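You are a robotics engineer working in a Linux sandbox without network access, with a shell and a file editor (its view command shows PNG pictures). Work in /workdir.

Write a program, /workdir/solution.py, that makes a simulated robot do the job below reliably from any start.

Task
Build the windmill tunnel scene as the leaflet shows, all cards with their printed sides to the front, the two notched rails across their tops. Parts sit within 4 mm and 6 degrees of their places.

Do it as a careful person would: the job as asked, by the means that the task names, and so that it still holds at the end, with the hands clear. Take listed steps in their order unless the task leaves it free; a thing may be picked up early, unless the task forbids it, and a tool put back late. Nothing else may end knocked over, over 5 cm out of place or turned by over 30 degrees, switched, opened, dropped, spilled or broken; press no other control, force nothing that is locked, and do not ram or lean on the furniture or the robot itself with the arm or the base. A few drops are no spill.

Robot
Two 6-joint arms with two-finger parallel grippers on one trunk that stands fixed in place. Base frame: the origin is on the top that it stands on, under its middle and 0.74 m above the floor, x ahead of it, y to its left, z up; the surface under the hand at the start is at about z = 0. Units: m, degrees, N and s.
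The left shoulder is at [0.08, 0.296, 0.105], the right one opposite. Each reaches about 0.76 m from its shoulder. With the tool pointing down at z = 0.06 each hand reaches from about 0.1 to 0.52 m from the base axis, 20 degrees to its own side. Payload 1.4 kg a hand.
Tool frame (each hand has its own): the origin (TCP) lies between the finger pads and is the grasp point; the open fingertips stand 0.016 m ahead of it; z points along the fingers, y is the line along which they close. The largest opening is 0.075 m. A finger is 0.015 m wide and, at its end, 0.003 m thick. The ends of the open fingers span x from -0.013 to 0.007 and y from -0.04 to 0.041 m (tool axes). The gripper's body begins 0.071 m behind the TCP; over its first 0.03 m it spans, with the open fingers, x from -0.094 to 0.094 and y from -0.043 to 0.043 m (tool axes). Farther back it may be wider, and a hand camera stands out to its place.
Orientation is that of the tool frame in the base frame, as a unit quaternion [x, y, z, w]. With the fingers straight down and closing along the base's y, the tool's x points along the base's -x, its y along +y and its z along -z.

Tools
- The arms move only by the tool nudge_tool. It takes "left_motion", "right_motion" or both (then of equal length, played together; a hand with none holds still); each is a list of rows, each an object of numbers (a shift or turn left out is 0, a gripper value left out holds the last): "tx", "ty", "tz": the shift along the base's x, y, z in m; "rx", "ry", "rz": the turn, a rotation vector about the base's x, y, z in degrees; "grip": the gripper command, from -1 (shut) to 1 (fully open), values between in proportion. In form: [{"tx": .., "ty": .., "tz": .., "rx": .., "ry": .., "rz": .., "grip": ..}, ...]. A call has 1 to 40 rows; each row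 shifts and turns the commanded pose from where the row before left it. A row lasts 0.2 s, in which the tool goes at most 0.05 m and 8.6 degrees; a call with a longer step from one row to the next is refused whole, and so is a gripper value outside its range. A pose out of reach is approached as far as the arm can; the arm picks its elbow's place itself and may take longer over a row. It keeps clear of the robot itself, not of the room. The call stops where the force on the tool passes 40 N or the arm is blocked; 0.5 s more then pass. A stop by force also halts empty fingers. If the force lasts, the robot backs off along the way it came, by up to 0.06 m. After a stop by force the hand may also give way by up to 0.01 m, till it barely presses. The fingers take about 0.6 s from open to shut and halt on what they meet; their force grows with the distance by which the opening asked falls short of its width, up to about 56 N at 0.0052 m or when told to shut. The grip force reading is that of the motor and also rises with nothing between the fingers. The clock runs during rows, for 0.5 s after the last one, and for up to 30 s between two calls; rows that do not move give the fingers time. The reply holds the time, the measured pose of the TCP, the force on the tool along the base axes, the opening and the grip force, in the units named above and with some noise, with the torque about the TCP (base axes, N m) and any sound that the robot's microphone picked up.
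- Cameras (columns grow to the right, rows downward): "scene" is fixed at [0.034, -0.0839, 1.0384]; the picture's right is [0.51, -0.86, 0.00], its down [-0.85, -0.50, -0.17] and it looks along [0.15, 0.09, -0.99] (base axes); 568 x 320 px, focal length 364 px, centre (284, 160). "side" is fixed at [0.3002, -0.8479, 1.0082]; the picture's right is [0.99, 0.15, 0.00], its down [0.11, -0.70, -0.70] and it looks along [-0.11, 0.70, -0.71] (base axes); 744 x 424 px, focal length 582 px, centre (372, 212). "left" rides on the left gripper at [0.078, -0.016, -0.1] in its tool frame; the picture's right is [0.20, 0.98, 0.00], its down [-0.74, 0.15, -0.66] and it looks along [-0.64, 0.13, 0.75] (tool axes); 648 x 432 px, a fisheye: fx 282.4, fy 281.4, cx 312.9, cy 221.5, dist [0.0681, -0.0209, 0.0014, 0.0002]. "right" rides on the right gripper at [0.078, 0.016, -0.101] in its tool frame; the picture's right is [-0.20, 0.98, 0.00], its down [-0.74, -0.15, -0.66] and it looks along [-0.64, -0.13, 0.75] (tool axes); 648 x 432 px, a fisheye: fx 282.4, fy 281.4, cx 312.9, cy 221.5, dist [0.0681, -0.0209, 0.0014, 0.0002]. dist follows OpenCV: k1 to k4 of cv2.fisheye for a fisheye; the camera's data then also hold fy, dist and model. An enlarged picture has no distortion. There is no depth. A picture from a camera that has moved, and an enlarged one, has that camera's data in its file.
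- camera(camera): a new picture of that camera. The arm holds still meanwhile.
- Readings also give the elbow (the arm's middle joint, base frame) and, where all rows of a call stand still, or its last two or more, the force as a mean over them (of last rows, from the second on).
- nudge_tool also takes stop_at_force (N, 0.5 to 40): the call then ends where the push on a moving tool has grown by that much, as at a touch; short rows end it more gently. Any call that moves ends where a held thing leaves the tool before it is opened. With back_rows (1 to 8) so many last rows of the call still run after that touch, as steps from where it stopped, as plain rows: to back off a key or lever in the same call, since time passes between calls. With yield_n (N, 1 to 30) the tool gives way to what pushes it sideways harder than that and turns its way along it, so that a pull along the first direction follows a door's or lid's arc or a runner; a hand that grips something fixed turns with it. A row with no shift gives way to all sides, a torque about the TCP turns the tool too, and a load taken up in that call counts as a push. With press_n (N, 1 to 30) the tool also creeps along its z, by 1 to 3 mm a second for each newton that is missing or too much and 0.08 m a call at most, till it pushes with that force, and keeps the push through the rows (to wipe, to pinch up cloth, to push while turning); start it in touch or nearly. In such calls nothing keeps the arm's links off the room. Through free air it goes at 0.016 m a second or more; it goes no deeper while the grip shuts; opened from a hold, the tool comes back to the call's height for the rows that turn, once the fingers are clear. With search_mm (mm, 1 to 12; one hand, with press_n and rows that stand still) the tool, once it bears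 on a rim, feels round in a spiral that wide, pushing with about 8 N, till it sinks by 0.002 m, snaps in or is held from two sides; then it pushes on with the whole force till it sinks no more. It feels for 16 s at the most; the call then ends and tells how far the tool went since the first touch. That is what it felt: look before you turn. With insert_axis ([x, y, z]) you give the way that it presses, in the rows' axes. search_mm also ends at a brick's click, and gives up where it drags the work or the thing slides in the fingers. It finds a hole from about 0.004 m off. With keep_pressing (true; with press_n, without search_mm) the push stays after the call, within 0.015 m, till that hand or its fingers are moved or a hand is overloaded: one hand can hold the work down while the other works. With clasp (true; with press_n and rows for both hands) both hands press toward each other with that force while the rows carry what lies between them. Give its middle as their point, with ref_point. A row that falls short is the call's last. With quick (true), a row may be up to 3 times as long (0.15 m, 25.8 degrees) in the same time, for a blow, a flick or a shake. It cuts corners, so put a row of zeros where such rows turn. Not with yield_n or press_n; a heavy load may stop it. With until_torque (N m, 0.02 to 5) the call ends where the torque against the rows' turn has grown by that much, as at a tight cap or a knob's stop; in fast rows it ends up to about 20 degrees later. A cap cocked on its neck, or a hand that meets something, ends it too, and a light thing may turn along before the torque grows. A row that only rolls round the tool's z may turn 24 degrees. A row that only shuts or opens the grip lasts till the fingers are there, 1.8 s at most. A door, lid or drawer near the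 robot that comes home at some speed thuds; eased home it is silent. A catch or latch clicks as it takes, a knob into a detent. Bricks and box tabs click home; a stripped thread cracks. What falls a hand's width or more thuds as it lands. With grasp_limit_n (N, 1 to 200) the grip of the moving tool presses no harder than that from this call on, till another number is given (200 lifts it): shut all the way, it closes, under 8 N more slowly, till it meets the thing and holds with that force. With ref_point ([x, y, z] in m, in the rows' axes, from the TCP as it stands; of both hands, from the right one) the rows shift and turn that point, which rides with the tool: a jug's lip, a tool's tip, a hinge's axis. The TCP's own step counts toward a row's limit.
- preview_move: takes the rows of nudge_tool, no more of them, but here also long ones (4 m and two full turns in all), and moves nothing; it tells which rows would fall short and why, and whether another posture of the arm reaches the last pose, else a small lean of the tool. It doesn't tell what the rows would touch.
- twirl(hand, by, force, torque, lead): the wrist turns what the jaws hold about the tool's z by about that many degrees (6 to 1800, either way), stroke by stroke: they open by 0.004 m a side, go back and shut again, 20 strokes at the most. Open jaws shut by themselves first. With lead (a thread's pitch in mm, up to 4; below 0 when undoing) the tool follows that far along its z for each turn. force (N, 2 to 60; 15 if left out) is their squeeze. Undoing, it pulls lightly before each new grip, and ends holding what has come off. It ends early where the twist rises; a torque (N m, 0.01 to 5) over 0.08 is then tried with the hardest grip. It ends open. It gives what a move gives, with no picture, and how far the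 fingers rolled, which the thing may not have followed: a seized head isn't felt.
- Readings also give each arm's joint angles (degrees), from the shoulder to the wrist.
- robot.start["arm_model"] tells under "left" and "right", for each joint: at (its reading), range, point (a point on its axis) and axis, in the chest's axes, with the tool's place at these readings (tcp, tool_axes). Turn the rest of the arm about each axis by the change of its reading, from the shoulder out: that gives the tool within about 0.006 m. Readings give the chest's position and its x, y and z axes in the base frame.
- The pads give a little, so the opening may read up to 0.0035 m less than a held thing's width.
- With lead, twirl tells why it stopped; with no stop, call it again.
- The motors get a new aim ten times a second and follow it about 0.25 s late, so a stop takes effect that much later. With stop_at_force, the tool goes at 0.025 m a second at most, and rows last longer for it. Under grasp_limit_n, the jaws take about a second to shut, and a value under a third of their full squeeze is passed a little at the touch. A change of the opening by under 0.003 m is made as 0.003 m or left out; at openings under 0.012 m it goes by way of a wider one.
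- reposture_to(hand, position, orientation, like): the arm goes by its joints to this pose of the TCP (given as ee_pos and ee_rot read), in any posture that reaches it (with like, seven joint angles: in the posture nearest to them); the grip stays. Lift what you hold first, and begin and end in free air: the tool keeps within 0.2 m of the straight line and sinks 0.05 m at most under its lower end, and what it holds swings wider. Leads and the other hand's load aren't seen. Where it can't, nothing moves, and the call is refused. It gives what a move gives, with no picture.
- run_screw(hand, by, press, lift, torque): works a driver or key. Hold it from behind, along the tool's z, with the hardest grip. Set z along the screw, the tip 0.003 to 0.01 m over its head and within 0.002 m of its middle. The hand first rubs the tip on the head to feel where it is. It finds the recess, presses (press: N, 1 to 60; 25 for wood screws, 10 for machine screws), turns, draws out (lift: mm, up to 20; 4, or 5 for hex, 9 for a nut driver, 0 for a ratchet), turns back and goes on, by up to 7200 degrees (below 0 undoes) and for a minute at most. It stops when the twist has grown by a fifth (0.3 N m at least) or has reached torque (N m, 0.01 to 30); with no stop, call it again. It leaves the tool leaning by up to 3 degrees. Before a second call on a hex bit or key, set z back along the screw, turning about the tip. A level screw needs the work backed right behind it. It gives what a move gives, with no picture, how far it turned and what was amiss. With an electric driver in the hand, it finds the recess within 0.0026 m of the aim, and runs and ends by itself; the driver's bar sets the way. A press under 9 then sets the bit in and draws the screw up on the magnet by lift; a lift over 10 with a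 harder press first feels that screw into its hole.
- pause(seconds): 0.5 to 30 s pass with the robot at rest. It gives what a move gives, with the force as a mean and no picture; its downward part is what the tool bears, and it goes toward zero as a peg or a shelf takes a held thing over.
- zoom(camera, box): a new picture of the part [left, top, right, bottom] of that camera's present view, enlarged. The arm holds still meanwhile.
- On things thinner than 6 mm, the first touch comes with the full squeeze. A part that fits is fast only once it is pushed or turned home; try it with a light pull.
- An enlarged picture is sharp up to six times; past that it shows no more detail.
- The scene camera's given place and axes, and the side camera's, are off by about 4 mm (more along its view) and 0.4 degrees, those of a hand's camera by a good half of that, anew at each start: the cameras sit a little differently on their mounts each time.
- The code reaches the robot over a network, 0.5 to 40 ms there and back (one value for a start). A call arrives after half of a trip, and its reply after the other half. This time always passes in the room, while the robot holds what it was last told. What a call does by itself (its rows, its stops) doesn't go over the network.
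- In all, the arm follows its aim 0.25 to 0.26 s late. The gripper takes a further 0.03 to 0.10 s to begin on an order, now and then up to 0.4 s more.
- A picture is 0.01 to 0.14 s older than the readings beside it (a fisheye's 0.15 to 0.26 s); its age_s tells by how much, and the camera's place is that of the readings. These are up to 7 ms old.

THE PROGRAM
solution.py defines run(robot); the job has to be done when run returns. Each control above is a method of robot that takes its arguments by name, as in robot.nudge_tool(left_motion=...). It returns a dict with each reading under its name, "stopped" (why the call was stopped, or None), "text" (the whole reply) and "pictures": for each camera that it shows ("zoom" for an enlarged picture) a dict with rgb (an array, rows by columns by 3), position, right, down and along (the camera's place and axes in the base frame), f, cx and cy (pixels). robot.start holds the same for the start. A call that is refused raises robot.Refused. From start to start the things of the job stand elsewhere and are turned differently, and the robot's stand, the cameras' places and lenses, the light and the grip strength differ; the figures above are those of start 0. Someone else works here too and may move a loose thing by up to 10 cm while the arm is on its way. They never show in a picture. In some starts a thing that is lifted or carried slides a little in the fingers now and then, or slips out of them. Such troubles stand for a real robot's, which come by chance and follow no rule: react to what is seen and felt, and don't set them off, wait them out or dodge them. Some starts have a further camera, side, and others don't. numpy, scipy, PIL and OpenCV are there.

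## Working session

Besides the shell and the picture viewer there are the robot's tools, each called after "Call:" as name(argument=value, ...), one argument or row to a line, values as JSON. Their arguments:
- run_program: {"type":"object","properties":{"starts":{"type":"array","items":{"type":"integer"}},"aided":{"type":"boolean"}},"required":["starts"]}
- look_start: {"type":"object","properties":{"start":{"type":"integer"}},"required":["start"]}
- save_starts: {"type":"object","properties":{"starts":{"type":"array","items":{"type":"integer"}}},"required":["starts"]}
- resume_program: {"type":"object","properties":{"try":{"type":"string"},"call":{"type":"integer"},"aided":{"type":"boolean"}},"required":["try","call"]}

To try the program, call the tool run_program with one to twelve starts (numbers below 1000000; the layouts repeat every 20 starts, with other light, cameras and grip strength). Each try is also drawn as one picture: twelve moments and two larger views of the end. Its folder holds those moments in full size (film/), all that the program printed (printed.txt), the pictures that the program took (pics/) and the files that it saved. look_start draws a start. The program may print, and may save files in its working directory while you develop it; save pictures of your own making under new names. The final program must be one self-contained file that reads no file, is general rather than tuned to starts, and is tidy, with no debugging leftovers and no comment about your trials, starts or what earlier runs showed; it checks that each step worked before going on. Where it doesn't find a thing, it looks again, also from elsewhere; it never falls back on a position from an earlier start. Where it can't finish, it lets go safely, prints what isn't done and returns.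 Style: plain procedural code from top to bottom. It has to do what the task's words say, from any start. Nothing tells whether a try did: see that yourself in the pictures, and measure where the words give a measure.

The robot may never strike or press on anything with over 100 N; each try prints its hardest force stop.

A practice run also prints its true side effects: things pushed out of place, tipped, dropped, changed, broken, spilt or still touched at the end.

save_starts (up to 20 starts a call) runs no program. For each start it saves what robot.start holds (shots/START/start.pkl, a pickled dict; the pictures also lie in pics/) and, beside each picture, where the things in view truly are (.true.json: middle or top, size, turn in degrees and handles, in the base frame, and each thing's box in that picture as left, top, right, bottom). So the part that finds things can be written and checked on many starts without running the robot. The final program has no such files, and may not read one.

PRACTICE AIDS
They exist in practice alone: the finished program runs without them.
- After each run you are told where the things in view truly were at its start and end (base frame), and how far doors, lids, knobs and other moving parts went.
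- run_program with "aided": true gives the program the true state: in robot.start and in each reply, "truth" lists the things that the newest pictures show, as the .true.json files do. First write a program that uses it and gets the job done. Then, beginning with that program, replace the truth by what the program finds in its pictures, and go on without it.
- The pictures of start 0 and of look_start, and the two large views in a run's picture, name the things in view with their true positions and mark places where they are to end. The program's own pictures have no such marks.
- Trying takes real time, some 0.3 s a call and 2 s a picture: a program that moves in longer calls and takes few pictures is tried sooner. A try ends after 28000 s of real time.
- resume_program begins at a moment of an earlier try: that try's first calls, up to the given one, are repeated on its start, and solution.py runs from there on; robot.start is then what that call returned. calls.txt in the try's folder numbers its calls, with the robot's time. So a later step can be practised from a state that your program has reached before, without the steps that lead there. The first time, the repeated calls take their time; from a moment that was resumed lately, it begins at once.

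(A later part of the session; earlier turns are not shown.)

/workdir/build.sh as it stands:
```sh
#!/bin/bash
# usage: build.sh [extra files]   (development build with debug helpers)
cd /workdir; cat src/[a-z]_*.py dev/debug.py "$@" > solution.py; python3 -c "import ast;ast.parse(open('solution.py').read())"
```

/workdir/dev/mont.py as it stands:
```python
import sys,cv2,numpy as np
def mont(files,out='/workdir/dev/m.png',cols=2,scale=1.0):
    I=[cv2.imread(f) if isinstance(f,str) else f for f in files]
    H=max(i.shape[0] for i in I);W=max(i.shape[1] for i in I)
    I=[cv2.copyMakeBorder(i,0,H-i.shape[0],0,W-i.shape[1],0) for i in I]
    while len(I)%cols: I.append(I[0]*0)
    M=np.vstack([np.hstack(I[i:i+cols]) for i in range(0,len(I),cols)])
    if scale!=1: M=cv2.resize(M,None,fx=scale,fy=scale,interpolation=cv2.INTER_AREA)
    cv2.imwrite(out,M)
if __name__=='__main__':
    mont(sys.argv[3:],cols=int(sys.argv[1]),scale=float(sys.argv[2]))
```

View /workdir/runs/043_start207/film.png

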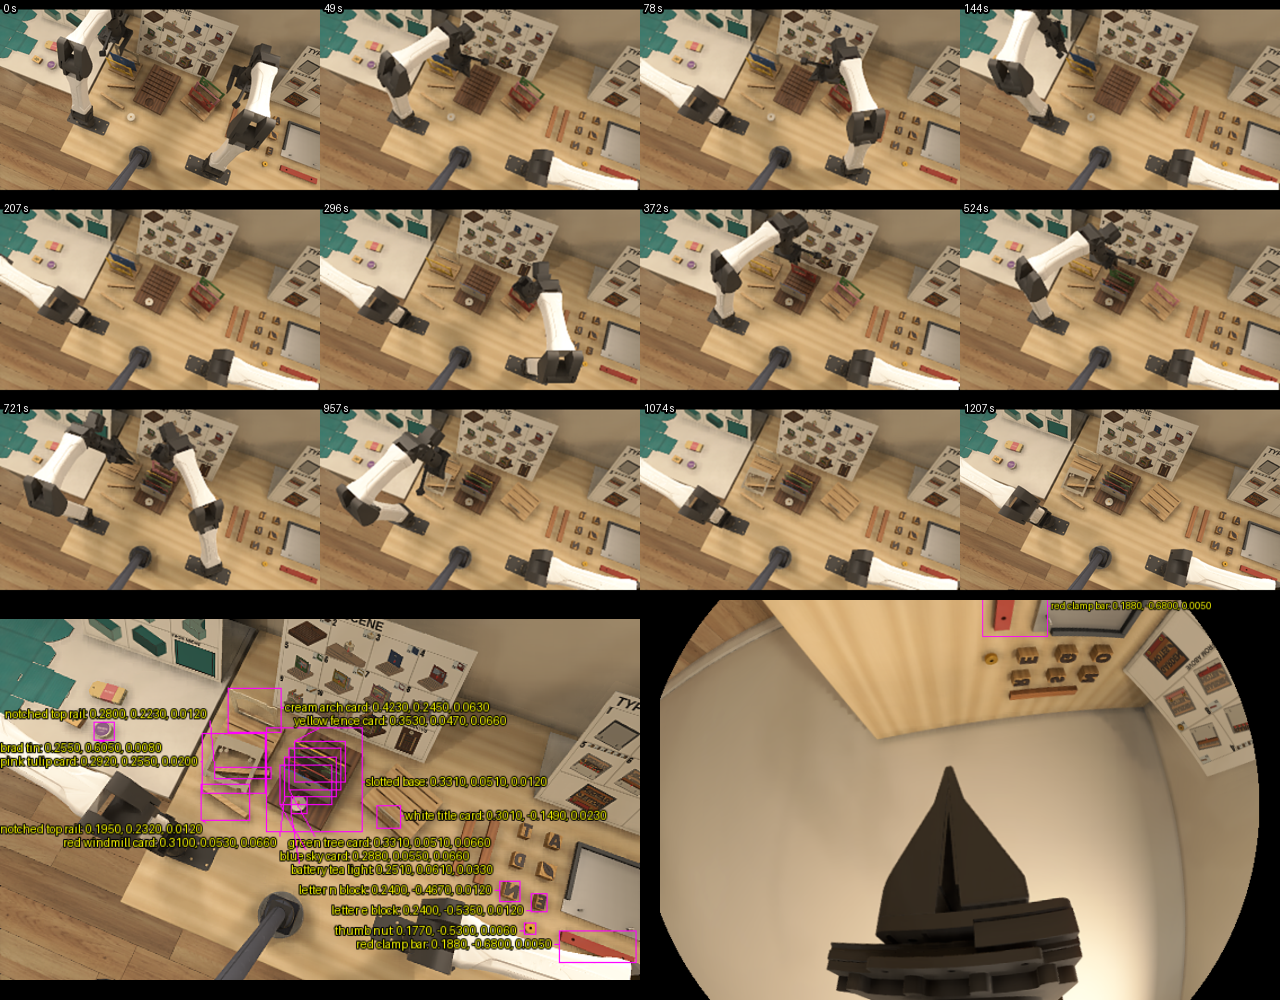

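```bash
cd /workdir/runs/043_start207 && sed -n 588,611p calls.txt | awk '{printf "%s:%s ", $1,$2}'; cd pics && python3 /workdir/dev/mont.py 3 0.6 589_zoom.png 599_zoom.png 621_zoom.png 634_zoom.png 671_zoom.png 698_zoom.png
```

```text
588:765.4 589:765.4 590:767.2 591:768.0 592:768.8 593:769.5 594:770.2 595:771.0 596:771.7 597:772.5 598:773.2 599:774.0 600:774.7 601:776.0 602:776.8 603:777.5 604:778.2 605:778.9 606:779.6 607:780.4 608:785.8 609:792.0 610:792.0 611:792.0 
```

View /workdir/dev/m.png

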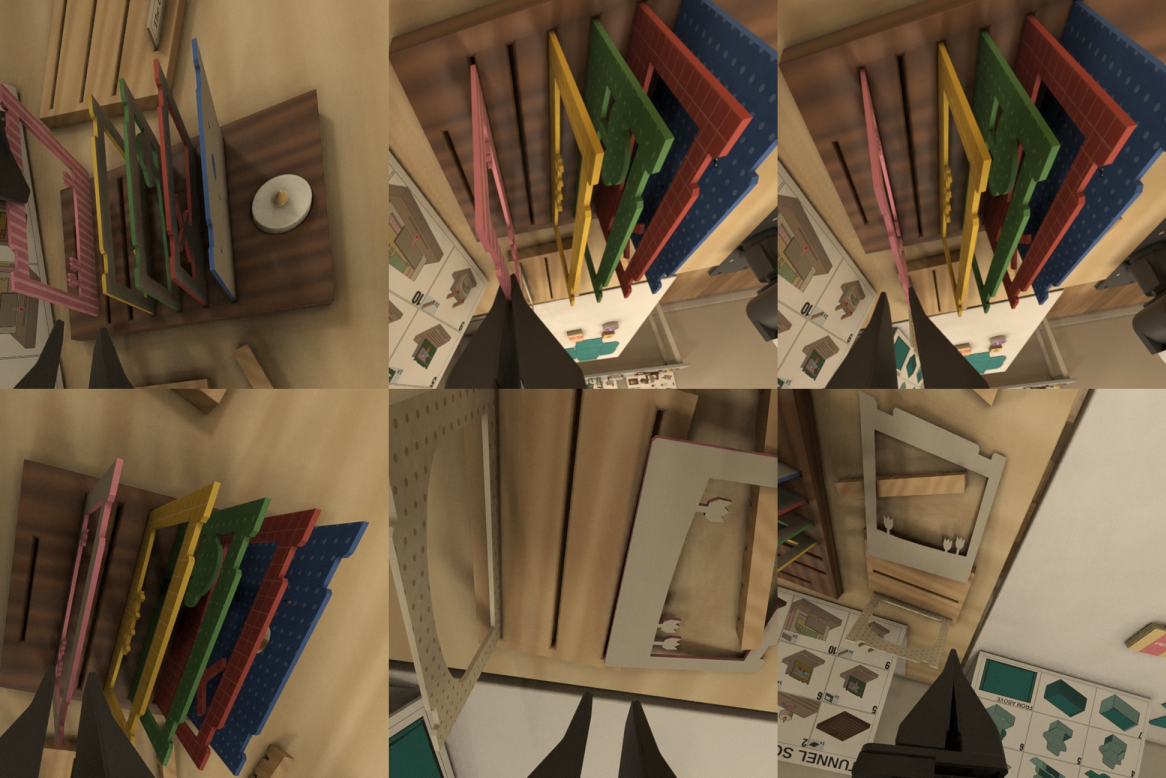

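```bash
cd /workdir && ./build.sh
```

```text
(no output)
```

Call:
run_program(
  starts=[207],
  aided=true,
)

```text
start 207: the program ran to its end; ended at 1351 s after 1020 calls; force stops 0; side effects: none; picture: runs/044_start207/film.png
truly, at the start (base frame, m): slotted base middle [0.331, 0.051, 0.012], turned 83.0 degrees; cream arch card middle [0.423, 0.245, 0.063], turned -94.0 degrees; pink tulip card middle [0.369, -0.177, 0.063], turned -112.0 degrees; yellow fence card middle [0.348, 0.25, 0.063], turned -94.0 degrees; green tree card middle [0.403, -0.19, 0.063], turned -112.0 degrees; red windmill card middle [0.336, -0.163, 0.063], turned -112.0 degrees; blue sky card middle [0.382, 0.247, 0.063], turned -94.0 degrees; white title card middle [0.301, -0.149, 0.023], turned -112.0 degrees; battery tea light middle [0.154, 0.115, 0.018], turned 16.0 degrees; notched top rail middle [0.195, 0.232, 0.012], turned -13.0 degrees; notched top rail middle [0.28, 0.223, 0.012], turned 16.0 degrees; card rack middle [0.384, 0.247, 0.01], turned -94.0 degrees; spacing stick middle [0.31, -0.34, 0.007], turned 0.0 degrees; spacing stick middle [0.31, -0.395, 0.007], turned 0.0 degrees; card rack middle [0.351, -0.169, 0.01], turned -112.0 degrees; letter t block middle [0.39, -0.467, 0.012], turned -90.0 degrees
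truly, at the end (base frame, m): slotted base middle [0.331, 0.051, 0.012], turned 83.0 degrees; cream arch card middle [0.397, 0.042, 0.066], turned 83.0 degrees; pink tulip card middle [0.375, 0.045, 0.066], turned 83.0 degrees; yellow fence card middle [0.353, 0.048, 0.066], turned 83.0 degrees; green tree card middle [0.331, 0.05, 0.066], turned 83.0 degrees; red windmill card middle [0.31, 0.053, 0.066], turned 83.0 degrees; blue sky card middle [0.288, 0.056, 0.066], turned 83.0 degrees; white title card middle [0.425, 0.039, 0.026], turned 83.0 degrees; battery tea light middle [0.251, 0.061, 0.033], turned -30.0 degrees; notched top rail middle [0.337, 0.004, 0.121], turned 83.0 degrees; notched top rail middle [0.348, 0.093, 0.121], turned 83.0 degrees; thumb nut middle [0.177, -0.53, 0.006], turned 90.0 degrees; red clamp bar middle [0.188, -0.68, 0.005], turned -90.0 degrees; brad tin middle [0.255, 0.605, 0.008], turned -80.0 degrees; letter e block middle [0.24, -0.535, 0.012], turned -90.0 degrees; fern stamp middle [0.255, 0.69, 0.009], turned -96.0 degrees
The scene is built.
```

```bash
cd /workdir && cp dev/solution_039.py solution.py && cmp dev/solution_039.py solution.py && wc -l solution.py && grep -n -i -E "debug|truth|open\(|pickle|imwrite|\.save\(|np\.load|trial|start [0-9]" solution.py | head -20; python3 -c "import ast;ast.parse(open('solution.py').read());print('ok')"
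```

```text
1987 solution.py
ok
```

```bash
cd /workdir && sed -n 1,120p solution.py
```

```text
"""Builds the windmill tunnel scene: tea light, six scene cards, two rails, title card.

The scene camera finds the parts roughly. A hand camera then fits the parts' known shapes to its
picture, which steers every grasp and every insertion and shows afterwards whether it worked.
Lengths are in metres and angles in radians; a pose is a 4 x 4 matrix.
"""
from contextlib import suppress

import cv2
import numpy as np
from scipy.optimize import least_squares, linear_sum_assignment
from scipy.spatial import ConvexHull
from scipy.spatial.transform import Rotation

MM = 0.001
DEG = np.pi / 180
X, Y, Z = np.eye(3)


# ---------------------------------------------------------------- poses

def shift(x=0.0, y=0.0, z=0.0):
    T = np.eye(4)
    T[:3, 3] = x, y, z
    return T


def turn(axis, angle, about=(0, 0, 0)):
    """Turn about a unit axis through a point; an array of angles gives an array of poses."""
    a = np.asarray(angle, float)[..., None, None]
    K = np.array([[0, -axis[2], axis[1]], [axis[2], 0, -axis[0]], [-axis[1], axis[0], 0]])
    T = np.zeros(a.shape[:-2] + (4, 4))
    T[..., :3, :3] = np.eye(3) + np.sin(a) * K + (1 - np.cos(a)) * (K @ K)
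    T[..., :3, 3] = about - T[..., :3, :3] @ np.asarray(about, float)
    T[..., 3, 3] = 1
    return T


def frame(axes, origin):
    """The pose with these x, y and z axes, made exactly square."""
    T = shift(*origin)
    T[:3, :3] = Rotation.from_matrix(np.array(axes, float).T).as_matrix()
    return T


def on_table(x, y, yaw):
    return shift(x, y) @ turn(Z, yaw)


def inv(T):
    return np.linalg.inv(T)


def moved(T, points):
    return np.asarray(points) @ np.swapaxes(T[..., :3, :3], -1, -2) + (T[..., None, :3, 3] if T.ndim > 2 else T[:3, 3])


def rotvec(T):
    return Rotation.from_matrix(T[..., :3, :3]).as_rotvec()


def yaw_of(T):
    return np.arctan2(T[1, 0], T[0, 0])


def level(T, height=0.0):
    return on_table(T[0, 3], T[1, 3], yaw_of(T)) @ shift(z=height)


def is_aslant(T):
    return bool(T[2, 2] < np.cos(4 * DEG))


def screw(d):
    """The pose for a shift and a rotation vector, six numbers."""
    T = shift(*d[:3])
    T[:3, :3] = cv2.Rodrigues(np.asarray(d[3:], float))[0]
    return T


def between(A, B, s):
    T = shift(*(A[:3, 3] + s * (B[:3, 3] - A[:3, 3])))
    T[:3, :3] = A[:3, :3] @ Rotation.from_rotvec(s * rotvec(inv(A) @ B)).as_matrix()
    return T


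def unit(v):
    return v / (np.linalg.norm(v, axis=-1, keepdims=True) + 1e-12)


# ---------------------------------------------------------------- arm kinematics

JOINTS = [0, 1, 3, 4, 5, 6]                             # the third of the seven readings is fixed
SQUARE = np.array([0, 0, 90, 90, 90, 0]) * DEG          # upper arm upright, tool straight down


def link_poses(arm, q):
    """For joint angles (..., 6): how each of the six links has moved from the model's posture."""
    T, links = np.eye(4), []
    for i in range(6):
        T = T @ turn(arm["axis"][i], q[..., i] - arm["at"][i], arm["point"][i])
        links.append(T)
    return links


def forward(arm, q):
    return link_poses(arm, q)[-1] @ arm["tool"]


def make_arm(start, side):
    """The arm's model, restated for the square posture."""
    model = start["arm_model"][side]
    chest = frame(start["chest axes"], start["chest position"])
    arm = dict(side=side, at=np.radians(model["at"])[JOINTS], limits=np.radians(model["range"])[JOINTS],
               axis=unit(np.array(model["axis"])[JOINTS] @ chest[:3, :3].T),
               point=moved(chest, np.array(model["point"])[JOINTS]),
               tool=chest @ frame(model["tool_axes"], model["tcp"]))
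    links = link_poses(arm, SQUARE)
    arm.update(command=arm["at"].copy(), at=SQUARE, tool=links[-1] @ arm["tool"],
               axis=np.array([np.round(T[:3, :3] @ a) for T, a in zip(links, arm["axis"])]),
```

Call:
run_program(
  starts=[143,152,154,155,156,158,160,162,163,169],
  aided=false,
)

```text
start 143: the program ran to its end; ended at 953 s after 670 calls; force stops 0; side effects: none; picture: runs/045_start143/film.png
truly, at the start (base frame, m): slotted base middle [0.221, 0.113, 0.012], turned -87.0 degrees; cream arch card middle [0.45, 0.279, 0.063], turned -96.0 degrees; pink tulip card middle [0.41, -0.121, 0.063], turned -100.0 degrees; yellow fence card middle [0.379, 0.286, 0.063], turned -96.0 degrees; green tree card middle [0.446, -0.127, 0.063], turned -100.0 degrees; red windmill card middle [0.375, -0.115, 0.063], turned -100.0 degrees; blue sky card middle [0.414, 0.283, 0.063], turned -96.0 degrees; white title card middle [0.337, -0.108, 0.023], turned -100.0 degrees; battery tea light middle [0.204, -0.025, 0.018], turned -104.0 degrees; notched top rail middle [0.186, 0.285, 0.012], turned -8.0 degrees; notched top rail middle [0.274, 0.294, 0.012], turned 9.0 degrees; spacing stick middle [0.36, -0.29, 0.007], turned 0.0 degrees; spacing stick middle [0.36, -0.345, 0.007], turned 0.0 degrees; card rack middle [0.416, 0.283, 0.01], turned -96.0 degrees; letter d block middle [0.365, -0.417, 0.012], turned -90.0 degrees; letter t block middle [0.44, -0.417, 0.012], turned -90.0 degrees
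truly, at the end (base frame, m): slotted base middle [0.221, 0.113, 0.012], turned -87.0 degrees; cream arch card middle [0.155, 0.109, 0.066], turned -87.0 degrees; pink tulip card middle [0.177, 0.11, 0.066], turned -87.0 degrees; yellow fence card middle [0.199, 0.112, 0.066], turned -87.0 degrees; green tree card middle [0.221, 0.113, 0.066], turned -87.0 degrees; red windmill card middle [0.243, 0.113, 0.066], turned -87.0 degrees; blue sky card middle [0.265, 0.115, 0.066], turned -87.0 degrees; white title card middle [0.127, 0.108, 0.026], turned -87.0 degrees; battery tea light middle [0.302, 0.117, 0.033], turned 118.0 degrees; notched top rail middle [0.213, 0.067, 0.121], turned 93.0 degrees; notched top rail middle [0.208, 0.157, 0.121], turned 93.0 degrees; red clamp bar middle [0.238, -0.63, 0.005], turned -90.0 degrees; thumb nut middle [0.227, -0.48, 0.006], turned 90.0 degrees; brad tin middle [0.305, 0.655, 0.008], turned -80.0 degrees; letter e block middle [0.29, -0.485, 0.012], turned -90.0 degrees; fern stamp middle [0.305, 0.74, 0.009], turned -96.0 degrees
The scene is built.

start 152: the program ran to its end; ended at 966 s after 721 calls; force stops 0; side effects: none; picture: runs/045_start152/film.png
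truly, at the start (base frame, m): slotted base middle [0.335, 0.102, 0.012], turned -83.0 degrees; cream arch card middle [0.429, 0.312, 0.063], turned -94.0 degrees; pink tulip card middle [0.368, -0.085, 0.063], turned -94.0 degrees; yellow fence card middle [0.357, 0.318, 0.063], turned -94.0 degrees; green tree card middle [0.404, -0.087, 0.063], turned -94.0 degrees; red windmill card middle [0.332, -0.082, 0.063], turned -94.0 degrees; blue sky card middle [0.393, 0.315, 0.063], turned -94.0 degrees; white title card middle [0.294, -0.079, 0.023], turned -94.0 degrees; battery tea light middle [0.139, 0.123, 0.018], turned 2.0 degrees; notched top rail middle [0.129, 0.234, 0.012], turned 0.0 degrees; notched top rail middle [0.191, 0.238, 0.012], turned 5.0 degrees; spacing stick middle [0.36, -0.29, 0.007], turned 0.0 degrees; spacing stick middle [0.36, -0.345, 0.007], turned 0.0 degrees; card rack middle [0.395, 0.315, 0.01], turned -94.0 degrees; letter d block middle [0.365, -0.417, 0.012], turned -90.0 degrees; letter t block middle [0.44, -0.417, 0.012], turned -90.0 degrees
truly, at the end (base frame, m): slotted base middle [0.335, 0.102, 0.012], turned -83.0 degrees; cream arch card middle [0.27, 0.095, 0.066], turned -83.0 degrees; pink tulip card middle [0.292, 0.097, 0.066], turned -83.0 degrees; yellow fence card middle [0.313, 0.099, 0.066], turned -83.0 degrees; green tree card middle [0.336, 0.102, 0.066], turned -83.0 degrees; red windmill card middle [0.357, 0.105, 0.066], turned -83.0 degrees; blue sky card middle [0.379, 0.107, 0.066], turned -83.0 degrees; white title card middle [0.241, 0.091, 0.026], turned -83.0 degrees; battery tea light middle [0.416, 0.111, 0.033], turned 150.0 degrees; notched top rail middle [0.33, 0.056, 0.121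], turned -84.0 degrees; notched top rail middle [0.319, 0.146, 0.121], turned 97.0 degrees; red clamp bar middle [0.238, -0.63, 0.005], turned -90.0 degrees; brad tin middle [0.305, 0.655, 0.008], turned -80.0 degrees; letter e block middle [0.29, -0.485, 0.012], turned -90.0 degrees; fern stamp middle [0.305, 0.74, 0.009], turned -96.0 degrees; letter n block middle [0.29, -0.417, 0.012], turned -90.0 degrees
The scene is built.

start 154: the program ran to its end; ended at 935 s after 667 calls; force stops 0; side effects: none; picture: runs/045_start154/film.png
truly, at the start (base frame, m): slotted base middle [0.4, 0.101, 0.012], turned -85.0 degrees; cream arch card middle [0.445, 0.282, 0.063], turned -92.0 degrees; pink tulip card middle [0.426, -0.118, 0.063], turned -65.0 degrees; yellow fence card middle [0.373, 0.285, 0.063], turned -92.0 degrees; green tree card middle [0.458, -0.102, 0.063], turned -65.0 degrees; red windmill card middle [0.393, -0.133, 0.063], turned -65.0 degrees; blue sky card middle [0.409, 0.284, 0.063], turned -92.0 degrees; white title card middle [0.359, -0.149, 0.023], turned -65.0 degrees; battery tea light middle [0.155, 0.098, 0.018], turned -91.0 degrees; notched top rail middle [0.219, 0.293, 0.012], turned 28.0 degrees; notched top rail middle [0.31, 0.319, 0.012], turned 6.0 degrees; spacing stick middle [0.36, -0.29, 0.007], turned 0.0 degrees; spacing stick middle [0.36, -0.345, 0.007], turned 0.0 degrees; card rack middle [0.411, 0.283, 0.01], turned -92.0 degrees; letter d block middle [0.365, -0.417, 0.012], turned -90.0 degrees; letter t block middle [0.44, -0.417, 0.012], turned -90.0 degrees
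truly, at the end (base frame, m): slotted base middle [0.4, 0.101, 0.012], turned -85.0 degrees; cream arch card middle [0.334, 0.095, 0.066], turned -85.0 degrees; pink tulip card middle [0.356, 0.097, 0.066], turned -85.0 degrees; yellow fence card middle [0.378, 0.099, 0.066], turned -85.0 degrees; green tree card middle [0.4, 0.101, 0.066], turned -85.0 degrees; red windmill card middle [0.422, 0.103, 0.066], turned -85.0 degrees; blue sky card middle [0.444, 0.105, 0.066], turned -85.0 degrees; white title card middle [0.305, 0.093, 0.026], turned -85.0 degrees; battery tea light middle [0.48, 0.109, 0.033], turned -25.0 degrees; notched top rail middle [0.385, 0.144, 0.121], turned 95.0 degrees; notched top rail middle [0.393, 0.055, 0.121], turned -85.0 degrees; red clamp bar middle [0.238, -0.63, 0.005], turned -90.0 degrees; thumb nut middle [0.227, -0.48, 0.006], turned 90.0 degrees; brad tin middle [0.305, 0.655, 0.008], turned -80.0 degrees; letter e block middle [0.29, -0.485, 0.012], turned -90.0 degrees; letter n block middle [0.29, -0.417, 0.012], turned -90.0 degrees
The scene is built.

start 155: the program ran to its end; ended at 945 s after 700 calls; force stops 0; side effects: none; picture: runs/045_start155/film.png
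truly, at the start (base frame, m): slotted base middle [0.362, 0.125, 0.012], turned -86.0 degrees; cream arch card middle [0.459, 0.348, 0.063], turned -89.0 degrees; pink tulip card middle [0.369, -0.093, 0.063], turned -120.0 degrees; yellow fence card middle [0.387, 0.346, 0.063], turned -89.0 degrees; green tree card middle [0.4, -0.111, 0.063], turned -120.0 degrees; red windmill card middle [0.338, -0.075, 0.063], turned -120.0 degrees; blue sky card middle [0.423, 0.347, 0.063], turned -89.0 degrees; white title card middle [0.305, -0.056, 0.023], turned -120.0 degrees; battery tea light middle [0.158, 0.074, 0.018], turned 135.0 degrees; notched top rail middle [0.173, 0.278, 0.012], turned 2.0 degrees; notched top rail middle [0.25, 0.299, 0.012], turned -169.0 degrees; spacing stick middle [0.36, -0.295, 0.007], turned 0.0 degrees; spacing stick middle [0.36, -0.24, 0.007], turned 0.0 degrees; card rack middle [0.425, 0.347, 0.01], turned -89.0 degrees; letter d block middle [0.365, -0.367, 0.012], turned -90.0 degrees; letter t block middle [0.44, -0.367, 0.012], turned -90.0 degrees
truly, at the end (base frame, m): slotted base middle [0.362, 0.125, 0.012], turned -86.0 degrees; cream arch card middle [0.296, 0.12, 0.066], turned -86.0 degrees; pink tulip card middle [0.318, 0.122, 0.066], turned -86.0 degrees; yellow fence card middle [0.34, 0.123, 0.066], turned -86.0 degrees; green tree card middle [0.362, 0.125, 0.066], turned -86.0 degrees; red windmill card middle [0.384, 0.126, 0.066], turned -86.0 degrees; blue sky card middle [0.406, 0.128, 0.066], turned -86.0 degrees; white title card middle [0.268, 0.118, 0.026], turned -86.0 degrees; battery tea light middle [0.442, 0.131, 0.033], turned 0.0 degrees; notched top rail middle [0.355, 0.079, 0.121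], turned -86.0 degrees; notched top rail middle [0.348, 0.169, 0.121], turned -86.0 degrees; red clamp bar middle [0.238, -0.58, 0.005], turned -90.0 degrees; thumb nut middle [0.227, -0.43, 0.006], turned 90.0 degrees; letter e block middle [0.29, -0.435, 0.012], turned -90.0 degrees; brad tin middle [0.305, 0.705, 0.008], turned -80.0 degrees; letter n block middle [0.29, -0.367, 0.012], turned -90.0 degrees
The scene is built.

start 156: the program ran to its end; ended at 958 s after 702 calls; force stops 0; side effects: none; picture: runs/045_start156/film.png
truly, at the start (base frame, m): slotted base middle [0.35, 0.089, 0.012], turned -86.0 degrees; cream arch card middle [0.437, 0.293, 0.063], turned -92.0 degrees; pink tulip card middle [0.434, -0.141, 0.063], turned -118.0 degrees; yellow fence card middle [0.365, 0.295, 0.063], turned -92.0 degrees; green tree card middle [0.466, -0.158, 0.063], turned -118.0 degrees; red windmill card middle [0.402, -0.124, 0.063], turned -118.0 degrees; blue sky card middle [0.401, 0.294, 0.063], turned -92.0 degrees; white title card middle [0.369, -0.106, 0.023], turned -118.0 degrees; battery tea light middle [0.201, -0.064, 0.018], turned -128.0 degrees; notched top rail middle [0.174, 0.159, 0.012], turned -9.0 degrees; notched top rail middle [0.268, 0.306, 0.012], turned 130.0 degrees; spacing stick middle [0.36, -0.29, 0.007], turned 0.0 degrees; spacing stick middle [0.36, -0.345, 0.007], turned 0.0 degrees; card rack middle [0.402, 0.294, 0.01], turned -92.0 degrees; letter d block middle [0.365, -0.417, 0.012], turned -90.0 degrees; letter t block middle [0.44, -0.417, 0.012], turned -90.0 degrees
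truly, at the end (base frame, m): slotted base middle [0.35, 0.089, 0.012], turned -86.0 degrees; cream arch card middle [0.284, 0.083, 0.066], turned -86.0 degrees; pink tulip card middle [0.306, 0.085, 0.066], turned -86.0 degrees; yellow fence card middle [0.328, 0.087, 0.066], turned -86.0 degrees; green tree card middle [0.35, 0.088, 0.066], turned -86.0 degrees; red windmill card middle [0.372, 0.09, 0.066], turned -86.0 degrees; blue sky card middle [0.394, 0.092, 0.066], turned -86.0 degrees; white title card middle [0.255, 0.081, 0.026], turned -86.0 degrees; battery tea light middle [0.431, 0.095, 0.033], turned -104.0 degrees; notched top rail middle [0.335, 0.132, 0.121], turned 94.0 degrees; notched top rail middle [0.343, 0.042, 0.121], turned 94.0 degrees; red clamp bar middle [0.238, -0.63, 0.005], turned -90.0 degrees; thumb nut middle [0.227, -0.48, 0.006], turned 90.0 degrees; brad tin middle [0.305, 0.655, 0.008], turned -80.0 degrees; letter e block middle [0.29, -0.485, 0.012], turned -90.0 degrees; fern stamp middle [0.305, 0.74, 0.009], turned -96.0 degrees
The scene is built.

start 158: the program ran to its end; ended at 931 s after 681 calls; force stops 0; side effects: none; picture: runs/045_start158/film.png
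truly, at the start (base frame, m): slotted base middle [0.332, 0.091, 0.012], turned -91.0 degrees; cream arch card middle [0.424, 0.284, 0.063], turned -99.0 degrees; pink tulip card middle [0.382, -0.137, 0.063], turned -80.0 degrees; yellow fence card middle [0.353, 0.295, 0.063], turned -99.0 degrees; green tree card middle [0.418, -0.131, 0.063], turned -80.0 degrees; red windmill card middle [0.347, -0.143, 0.063], turned -80.0 degrees; blue sky card middle [0.388, 0.29, 0.063], turned -99.0 degrees; white title card middle [0.31, -0.15, 0.023], turned -80.0 degrees; battery tea light middle [0.186, -0.083, 0.018], turned -97.0 degrees; notched top rail middle [0.201, 0.279, 0.012], turned 2.0 degrees; notched top rail middle [0.254, 0.297, 0.012], turned 5.0 degrees; spacing stick middle [0.36, -0.29, 0.007], turned 0.0 degrees; spacing stick middle [0.36, -0.345, 0.007], turned 0.0 degrees; card rack middle [0.39, 0.289, 0.01], turned -99.0 degrees; letter d block middle [0.365, -0.417, 0.012], turned -90.0 degrees; letter t block middle [0.44, -0.417, 0.012], turned -90.0 degrees
truly, at the end (base frame, m): slotted base middle [0.332, 0.091, 0.012], turned -91.0 degrees; cream arch card middle [0.267, 0.093, 0.066], turned -91.0 degrees; pink tulip card middle [0.289, 0.092, 0.066], turned -91.0 degrees; yellow fence card middle [0.311, 0.091, 0.066], turned -91.0 degrees; green tree card middle [0.333, 0.091, 0.066], turned -91.0 degrees; red windmill card middle [0.355, 0.091, 0.066], turned -91.0 degrees; blue sky card middle [0.377, 0.09, 0.066], turned -91.0 degrees; white title card middle [0.238, 0.094, 0.026], turned -91.0 degrees; battery tea light middle [0.414, 0.089, 0.033], turned 122.0 degrees; notched top rail middle [0.321, 0.046, 0.121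], turned -92.0 degrees; notched top rail middle [0.323, 0.136, 0.121], turned 88.0 degrees; red clamp bar middle [0.238, -0.63, 0.005], turned -90.0 degrees; thumb nut middle [0.227, -0.48, 0.006], turned 90.0 degrees; letter e block middle [0.29, -0.485, 0.012], turned -90.0 degrees; letter n block middle [0.29, -0.417, 0.012], turned -90.0 degrees; brad tin middle [0.305, 0.655, 0.008], turned -80.0 degrees
The scene is built.

start 160: the program ran to its end; ended at 1047 s after 767 calls; force stops 0; side effects: none; picture: runs/045_start160/film.png
truly, at the start (base frame, m): slotted base middle [0.353, 0.106, 0.012], turned -89.0 degrees; cream arch card middle [0.392, 0.311, 0.063], turned -67.0 degrees; pink tulip card middle [0.32, -0.136, 0.063], turned -56.0 degrees; yellow fence card middle [0.325, 0.284, 0.063], turned -67.0 degrees; green tree card middle [0.35, -0.116, 0.063], turned -56.0 degrees; red windmill card middle [0.291, -0.157, 0.063], turned -56.0 degrees; blue sky card middle [0.358, 0.298, 0.063], turned -67.0 degrees; white title card middle [0.26, -0.178, 0.023], turned -56.0 degrees; battery tea light middle [0.077, 0.074, 0.018], turned -74.0 degrees; notched top rail middle [0.161, 0.311, 0.012], turned 22.0 degrees; notched top rail middle [0.222, 0.279, 0.012], turned 1.0 degrees; card rack middle [0.36, 0.298, 0.01], turned -67.0 degrees; spacing stick middle [0.31, -0.29, 0.007], turned 0.0 degrees; spacing stick middle [0.31, -0.345, 0.007], turned 0.0 degrees; letter t block middle [0.39, -0.417, 0.012], turned -90.0 degrees; letter d block middle [0.315, -0.417, 0.012], turned -90.0 degrees
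truly, at the end (base frame, m): slotted base middle [0.353, 0.106, 0.012], turned -89.0 degrees; cream arch card middle [0.287, 0.105, 0.066], turned -89.0 degrees; pink tulip card middle [0.309, 0.105, 0.066], turned -89.0 degrees; yellow fence card middle [0.331, 0.105, 0.066], turned -89.0 degrees; green tree card middle [0.353, 0.105, 0.066], turned -89.0 degrees; red windmill card middle [0.375, 0.106, 0.066], turned -89.0 degrees; blue sky card middle [0.397, 0.106, 0.066], turned -89.0 degrees; white title card middle [0.258, 0.104, 0.026], turned -89.0 degrees; battery tea light middle [0.434, 0.107, 0.033], turned -174.0 degrees; notched top rail middle [0.343, 0.06, 0.121], turned -89.0 degrees; notched top rail middle [0.341, 0.15, 0.121], turned 91.0 degrees; red clamp bar middle [0.188, -0.63, 0.005], turned -90.0 degrees; thumb nut middle [0.177, -0.48, 0.006], turned 90.0 degrees; letter e block middle [0.24, -0.485, 0.012], turned -90.0 degrees; brad tin middle [0.255, 0.655, 0.008], turned -80.0 degrees; letter n block middle [0.24, -0.417, 0.012], turned -90.0 degrees
truly, parts that move: teal mailer right inner wall turns from 90 (shut) to 0 (open) degrees: -0 at the start, -0 to -0 on the way, -0 at the end
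Setback: the light isn't all the way home
The scene is built.

start 162: the program ran to its end; ended at 1027 s after 767 calls; force stops 0; side effects: none; picture: runs/045_start162/film.png
truly, at the start (base frame, m): slotted base middle [0.382, 0.072, 0.012], turned -89.0 degrees; cream arch card middle [0.422, 0.277, 0.063], turned -87.0 degrees; pink tulip card middle [0.363, -0.132, 0.063], turned -103.0 degrees; yellow fence card middle [0.35, 0.273, 0.063], turned -87.0 degrees; green tree card middle [0.398, -0.14, 0.063], turned -103.0 degrees; red windmill card middle [0.328, -0.124, 0.063], turned -103.0 degrees; blue sky card middle [0.386, 0.275, 0.063], turned -87.0 degrees; white title card middle [0.291, -0.116, 0.023], turned -103.0 degrees; battery tea light middle [0.176, -0.065, 0.018], turned -136.0 degrees; notched top rail middle [0.194, 0.3, 0.012], turned 32.0 degrees; notched top rail middle [0.288, 0.28, 0.012], turned 178.0 degrees; card rack middle [0.388, 0.275, 0.01], turned -87.0 degrees; spacing stick middle [0.36, -0.29, 0.007], turned 0.0 degrees; spacing stick middle [0.36, -0.345, 0.007], turned 0.0 degrees; letter d block middle [0.365, -0.417, 0.012], turned -90.0 degrees; letter t block middle [0.44, -0.417, 0.012], turned -90.0 degrees
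truly, at the end (base frame, m): slotted base middle [0.382, 0.072, 0.012], turned -89.0 degrees; cream arch card middle [0.316, 0.07, 0.066], turned -89.0 degrees; pink tulip card middle [0.338, 0.071, 0.066], turned -89.0 degrees; yellow fence card middle [0.36, 0.071, 0.066], turned -89.0 degrees; green tree card middle [0.382, 0.071, 0.066], turned -89.0 degrees; red windmill card middle [0.404, 0.072, 0.066], turned -89.0 degrees; blue sky card middle [0.426, 0.072, 0.066], turned -89.0 degrees; white title card middle [0.287, 0.071, 0.026], turned -89.0 degrees; battery tea light middle [0.463, 0.073, 0.033], turned -116.0 degrees; notched top rail middle [0.372, 0.026, 0.121], turned 91.0 degrees; notched top rail middle [0.37, 0.116, 0.121], turned -89.0 degrees; red clamp bar middle [0.238, -0.63, 0.005], turned -90.0 degrees; thumb nut middle [0.227, -0.48, 0.006], turned 90.0 degrees; brad tin middle [0.305, 0.655, 0.008], turned -80.0 degrees; letter e block middle [0.29, -0.485, 0.012], turned -90.0 degrees; fern stamp middle [0.305, 0.74, 0.009], turned -96.0 degrees
Setback: the light isn't where it was
The scene is built.

start 163: the program ran to its end; ended at 956 s after 669 calls; force stops 0; side effects: none; picture: runs/045_start163/film.png
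truly, at the start (base frame, m): slotted base middle [0.221, 0.113, 0.012], turned -87.0 degrees; cream arch card middle [0.45, 0.279, 0.063], turned -96.0 degrees; pink tulip card middle [0.41, -0.121, 0.063], turned -100.0 degrees; yellow fence card middle [0.379, 0.286, 0.063], turned -96.0 degrees; green tree card middle [0.446, -0.127, 0.063], turned -100.0 degrees; red windmill card middle [0.375, -0.115, 0.063], turned -100.0 degrees; blue sky card middle [0.419, 0.282, 0.063], turned -96.0 degrees; white title card middle [0.337, -0.108, 0.023], turned -100.0 degrees; battery tea light middle [0.204, -0.025, 0.018], turned -104.0 degrees; notched top rail middle [0.186, 0.285, 0.012], turned -8.0 degrees; notched top rail middle [0.274, 0.294, 0.012], turned 9.0 degrees; spacing stick middle [0.36, -0.29, 0.007], turned 0.0 degrees; card rack middle [0.416, 0.283, 0.01], turned -96.0 degrees; spacing stick middle [0.36, -0.345, 0.007], turned 0.0 degrees; letter d block middle [0.365, -0.417, 0.012], turned -90.0 degrees; letter t block middle [0.44, -0.417, 0.012], turned -90.0 degrees
truly, at the end (base frame, m): slotted base middle [0.221, 0.113, 0.012], turned -87.0 degrees; cream arch card middle [0.155, 0.109, 0.066], turned -87.0 degrees; pink tulip card middle [0.177, 0.11, 0.066], turned -87.0 degrees; yellow fence card middle [0.199, 0.112, 0.066], turned -87.0 degrees; green tree card middle [0.221, 0.112, 0.066], turned -87.0 degrees; red windmill card middle [0.243, 0.114, 0.066], turned -87.0 degrees; blue sky card middle [0.265, 0.115, 0.066], turned -87.0 degrees; white title card middle [0.126, 0.108, 0.026], turned -87.0 degrees; battery tea light middle [0.303, 0.117, 0.033], turned 118.0 degrees; notched top rail middle [0.213, 0.067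, 0.121], turned 93.0 degrees; notched top rail middle [0.208, 0.157, 0.121], turned 93.0 degrees; red clamp bar middle [0.238, -0.63, 0.005], turned -90.0 degrees; thumb nut middle [0.227, -0.48, 0.006], turned 90.0 degrees; brad tin middle [0.305, 0.655, 0.008], turned -80.0 degrees; letter e block middle [0.29, -0.485, 0.012], turned -90.0 degrees; letter n block middle [0.29, -0.417, 0.012], turned -90.0 degrees
The scene is built.

start 169: the program ran to its end; ended at 987 s after 733 calls; force stops 0; side effects: none; picture: runs/045_start169/film.png
truly, at the start (base frame, m): slotted base middle [0.346, 0.104, 0.012], turned -85.0 degrees; cream arch card middle [0.438, 0.314, 0.063], turned -90.0 degrees; pink tulip card middle [0.42, -0.151, 0.063], turned -104.0 degrees; yellow fence card middle [0.366, 0.314, 0.063], turned -90.0 degrees; green tree card middle [0.455, -0.16, 0.063], turned -104.0 degrees; red windmill card middle [0.385, -0.143, 0.063], turned -104.0 degrees; blue sky card middle [0.402, 0.314, 0.063], turned -90.0 degrees; white title card middle [0.349, -0.134, 0.023], turned -104.0 degrees; battery tea light middle [0.275, -0.078, 0.018], turned -104.0 degrees; notched top rail middle [0.18, 0.263, 0.012], turned -26.0 degrees; notched top rail middle [0.263, 0.307, 0.012], turned 2.0 degrees; spacing stick middle [0.36, -0.29, 0.007], turned 0.0 degrees; spacing stick middle [0.36, -0.345, 0.007], turned 0.0 degrees; card rack middle [0.404, 0.314, 0.01], turned -90.0 degrees; letter d block middle [0.365, -0.417, 0.012], turned -90.0 degrees; letter t block middle [0.44, -0.417, 0.012], turned -90.0 degrees
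truly, at the end (base frame, m): slotted base middle [0.346, 0.104, 0.012], turned -85.0 degrees; cream arch card middle [0.28, 0.098, 0.066], turned -86.0 degrees; pink tulip card middle [0.302, 0.1, 0.066], turned -85.0 degrees; yellow fence card middle [0.324, 0.102, 0.066], turned -85.0 degrees; green tree card middle [0.346, 0.104, 0.066], turned -85.0 degrees; red windmill card middle [0.368, 0.106, 0.066], turned -85.0 degrees; blue sky card middle [0.39, 0.107, 0.066], turned -85.0 degrees; white title card middle [0.252, 0.096, 0.026], turned -85.0 degrees; battery tea light middle [0.427, 0.11, 0.033], turned 141.0 degrees; notched top rail middle [0.339, 0.058, 0.121], turned -85.0 degrees; notched top rail middle [0.331, 0.148, 0.121], turned 94.0 degrees; red clamp bar middle [0.238, -0.63, 0.005], turned -90.0 degrees; thumb nut middle [0.227, -0.48, 0.006], turned 90.0 degrees; letter e block middle [0.29, -0.485, 0.012], turned -90.0 degrees; brad tin middle [0.305, 0.655, 0.008], turned -80.0 degrees; letter n block middle [0.29, -0.417, 0.012], turned -90.0 degrees
The scene is built.
```

```bash
cd /workdir && cat dev/meas.py | head -60; ls runs/045_start160; cmp solution.py dev/solution_039.py && echo same
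```

```text
import sys, numpy as np
# each line: start; base x y yaw; cream pink yellow green red blue title light rail rail as x y (mm)
X = [-66, -44, -22, 0, 22, 44, -95, 82, -11, -11]
for line in sys.stdin:
    v = np.array(line.split(), float); s, b, yaw, p = v[0], v[1:3], np.radians(v[3] + 90), v[4:].reshape(-1, 2)
    l = (p - b) @ np.array([[np.cos(yaw), -np.sin(yaw)], [np.sin(yaw), np.cos(yaw)]])
    want = np.c_[X, [0] * 8 + list(45 * np.sign(l[8:, 1]))]
    print(int(s), np.linalg.norm(l - want, axis=1).round(1))
calls.txt
film
film.png
pics
printed.txt
solution.py
same
```

View /workdir/runs/045_start160/film.png

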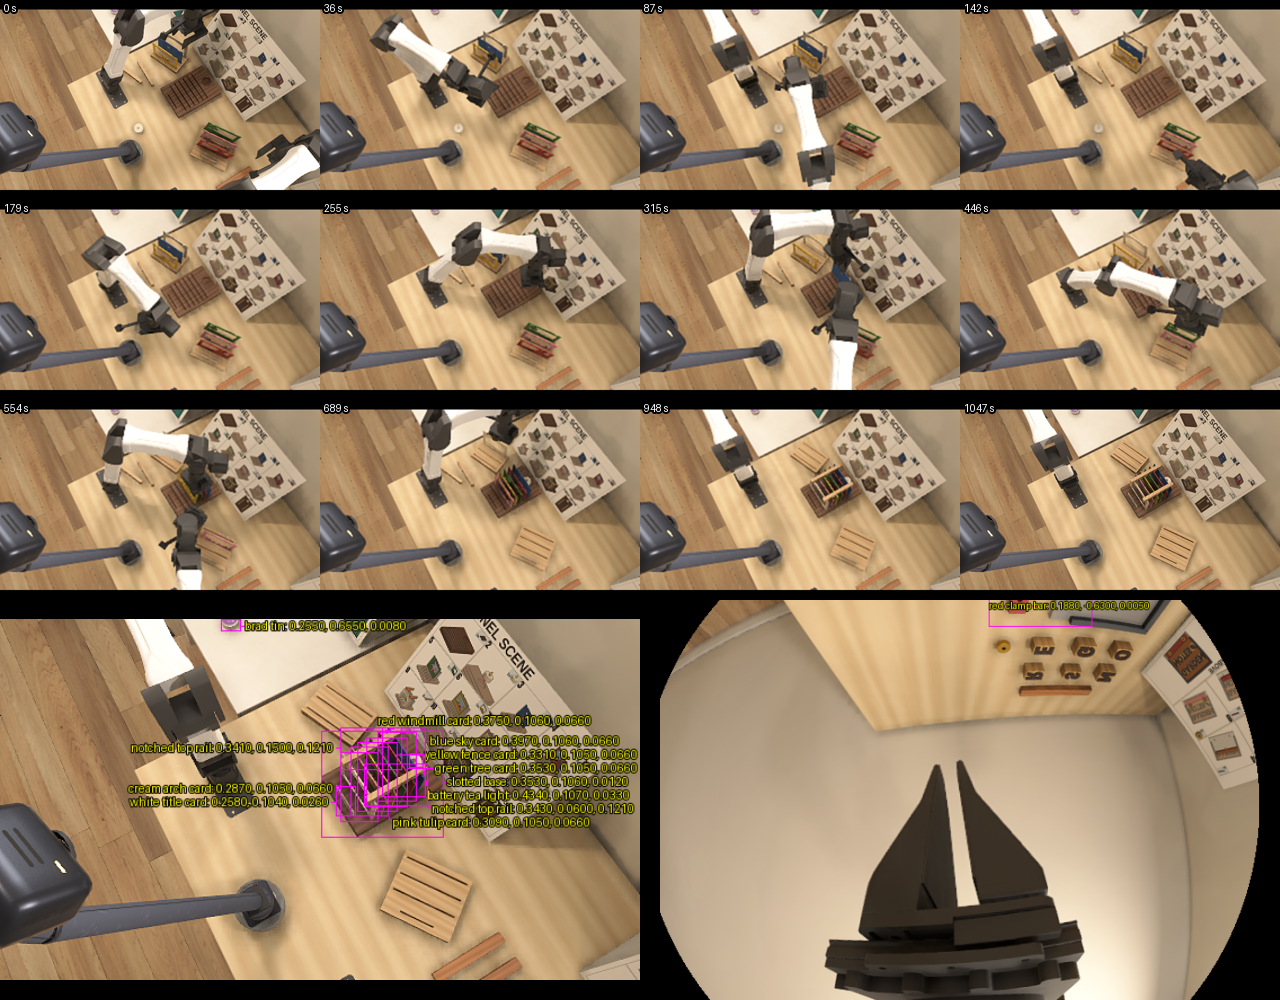

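```bash
cd /workdir && python3 dev/meas.py <<'E'
143 221 113 -87 155 109 177 110 199 112 221 113 243 113 265 115 127 108 302 117 213 67 208 157
152 335 102 -83 270 95 292 97 313 99 336 102 357 105 379 107 241 91 416 111 330 56 319 146
154 400 101 -85 334 95 356 97 378 99 400 101 422 103 444 105 305 93 480 109 385 144 393 55
155 362 125 -86 296 120 318 122 340 123 362 125 384 126 406 128 268 118 442 131 355 79 348 169
156 350 89 -86 284 83 306 85 328 87 350 88 372 90 394 92 255 81 431 95 335 132 343 42
158 332 91 -91 267 93 289 92 311 91 333 91 355 91 377 90 238 94 414 89 321 46 323 136
160 353 106 -89 287 105 309 105 331 105 353 105 375 106 397 106 258 104 434 107 343 60 341 150
162 382 72 -89 316 70 338 71 360 71 382 71 404 72 426 72 287 71 463 73 372 26 370 116
163 221 113 -87 155 109 177 110 199 112 221 112 243 114 265 115 126 108 303 117 213 67 208 157
169 346 104 -85 280 98 302 100 324 102 346 104 368 106 390 107 252 96 427 110 339 58 331 148
E
cmp solution.py runs/045_start169/solution.py && echo "final file = file that ran"
```

```text
143 [0.6 0.7 0.2 0.  1.2 0.3 0.9 0.9 0.8 0.5]
152 [1.2 0.8 0.4 1.  0.4 0.5 0.6 1.1 0.4 0.8]
154 [0.4 0.2 0.1 0.  0.1 0.2 0.5 1.9 0.9 0.2]
155 [0.4 0.1 0.5 0.  0.5 0.1 0.9 1.8 0.9 0.2]
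156 [1.4 0.9 0.5 1.  0.5 0.1 1.4 0.8 1.4 1.6]
158 [1.3 1.  1.1 1.  1.1 1.  1.7 0.6 0.8 1.2]
160 [0.2 0.2 0.6 1.  0.4 0.8 0.3 1.1 0.8 0.8]
162 [0.8 0.2 0.6 1.  0.4 0.8 0.7 1.1 0.8 0.8]
163 [0.6 0.7 0.2 1.  0.2 0.3 0.1 0.3 0.8 0.5]
169 [0.4 0.2 0.1 0.  0.1 0.9 0.7 1.3 0.2 0.2]
final file = file that ran
```

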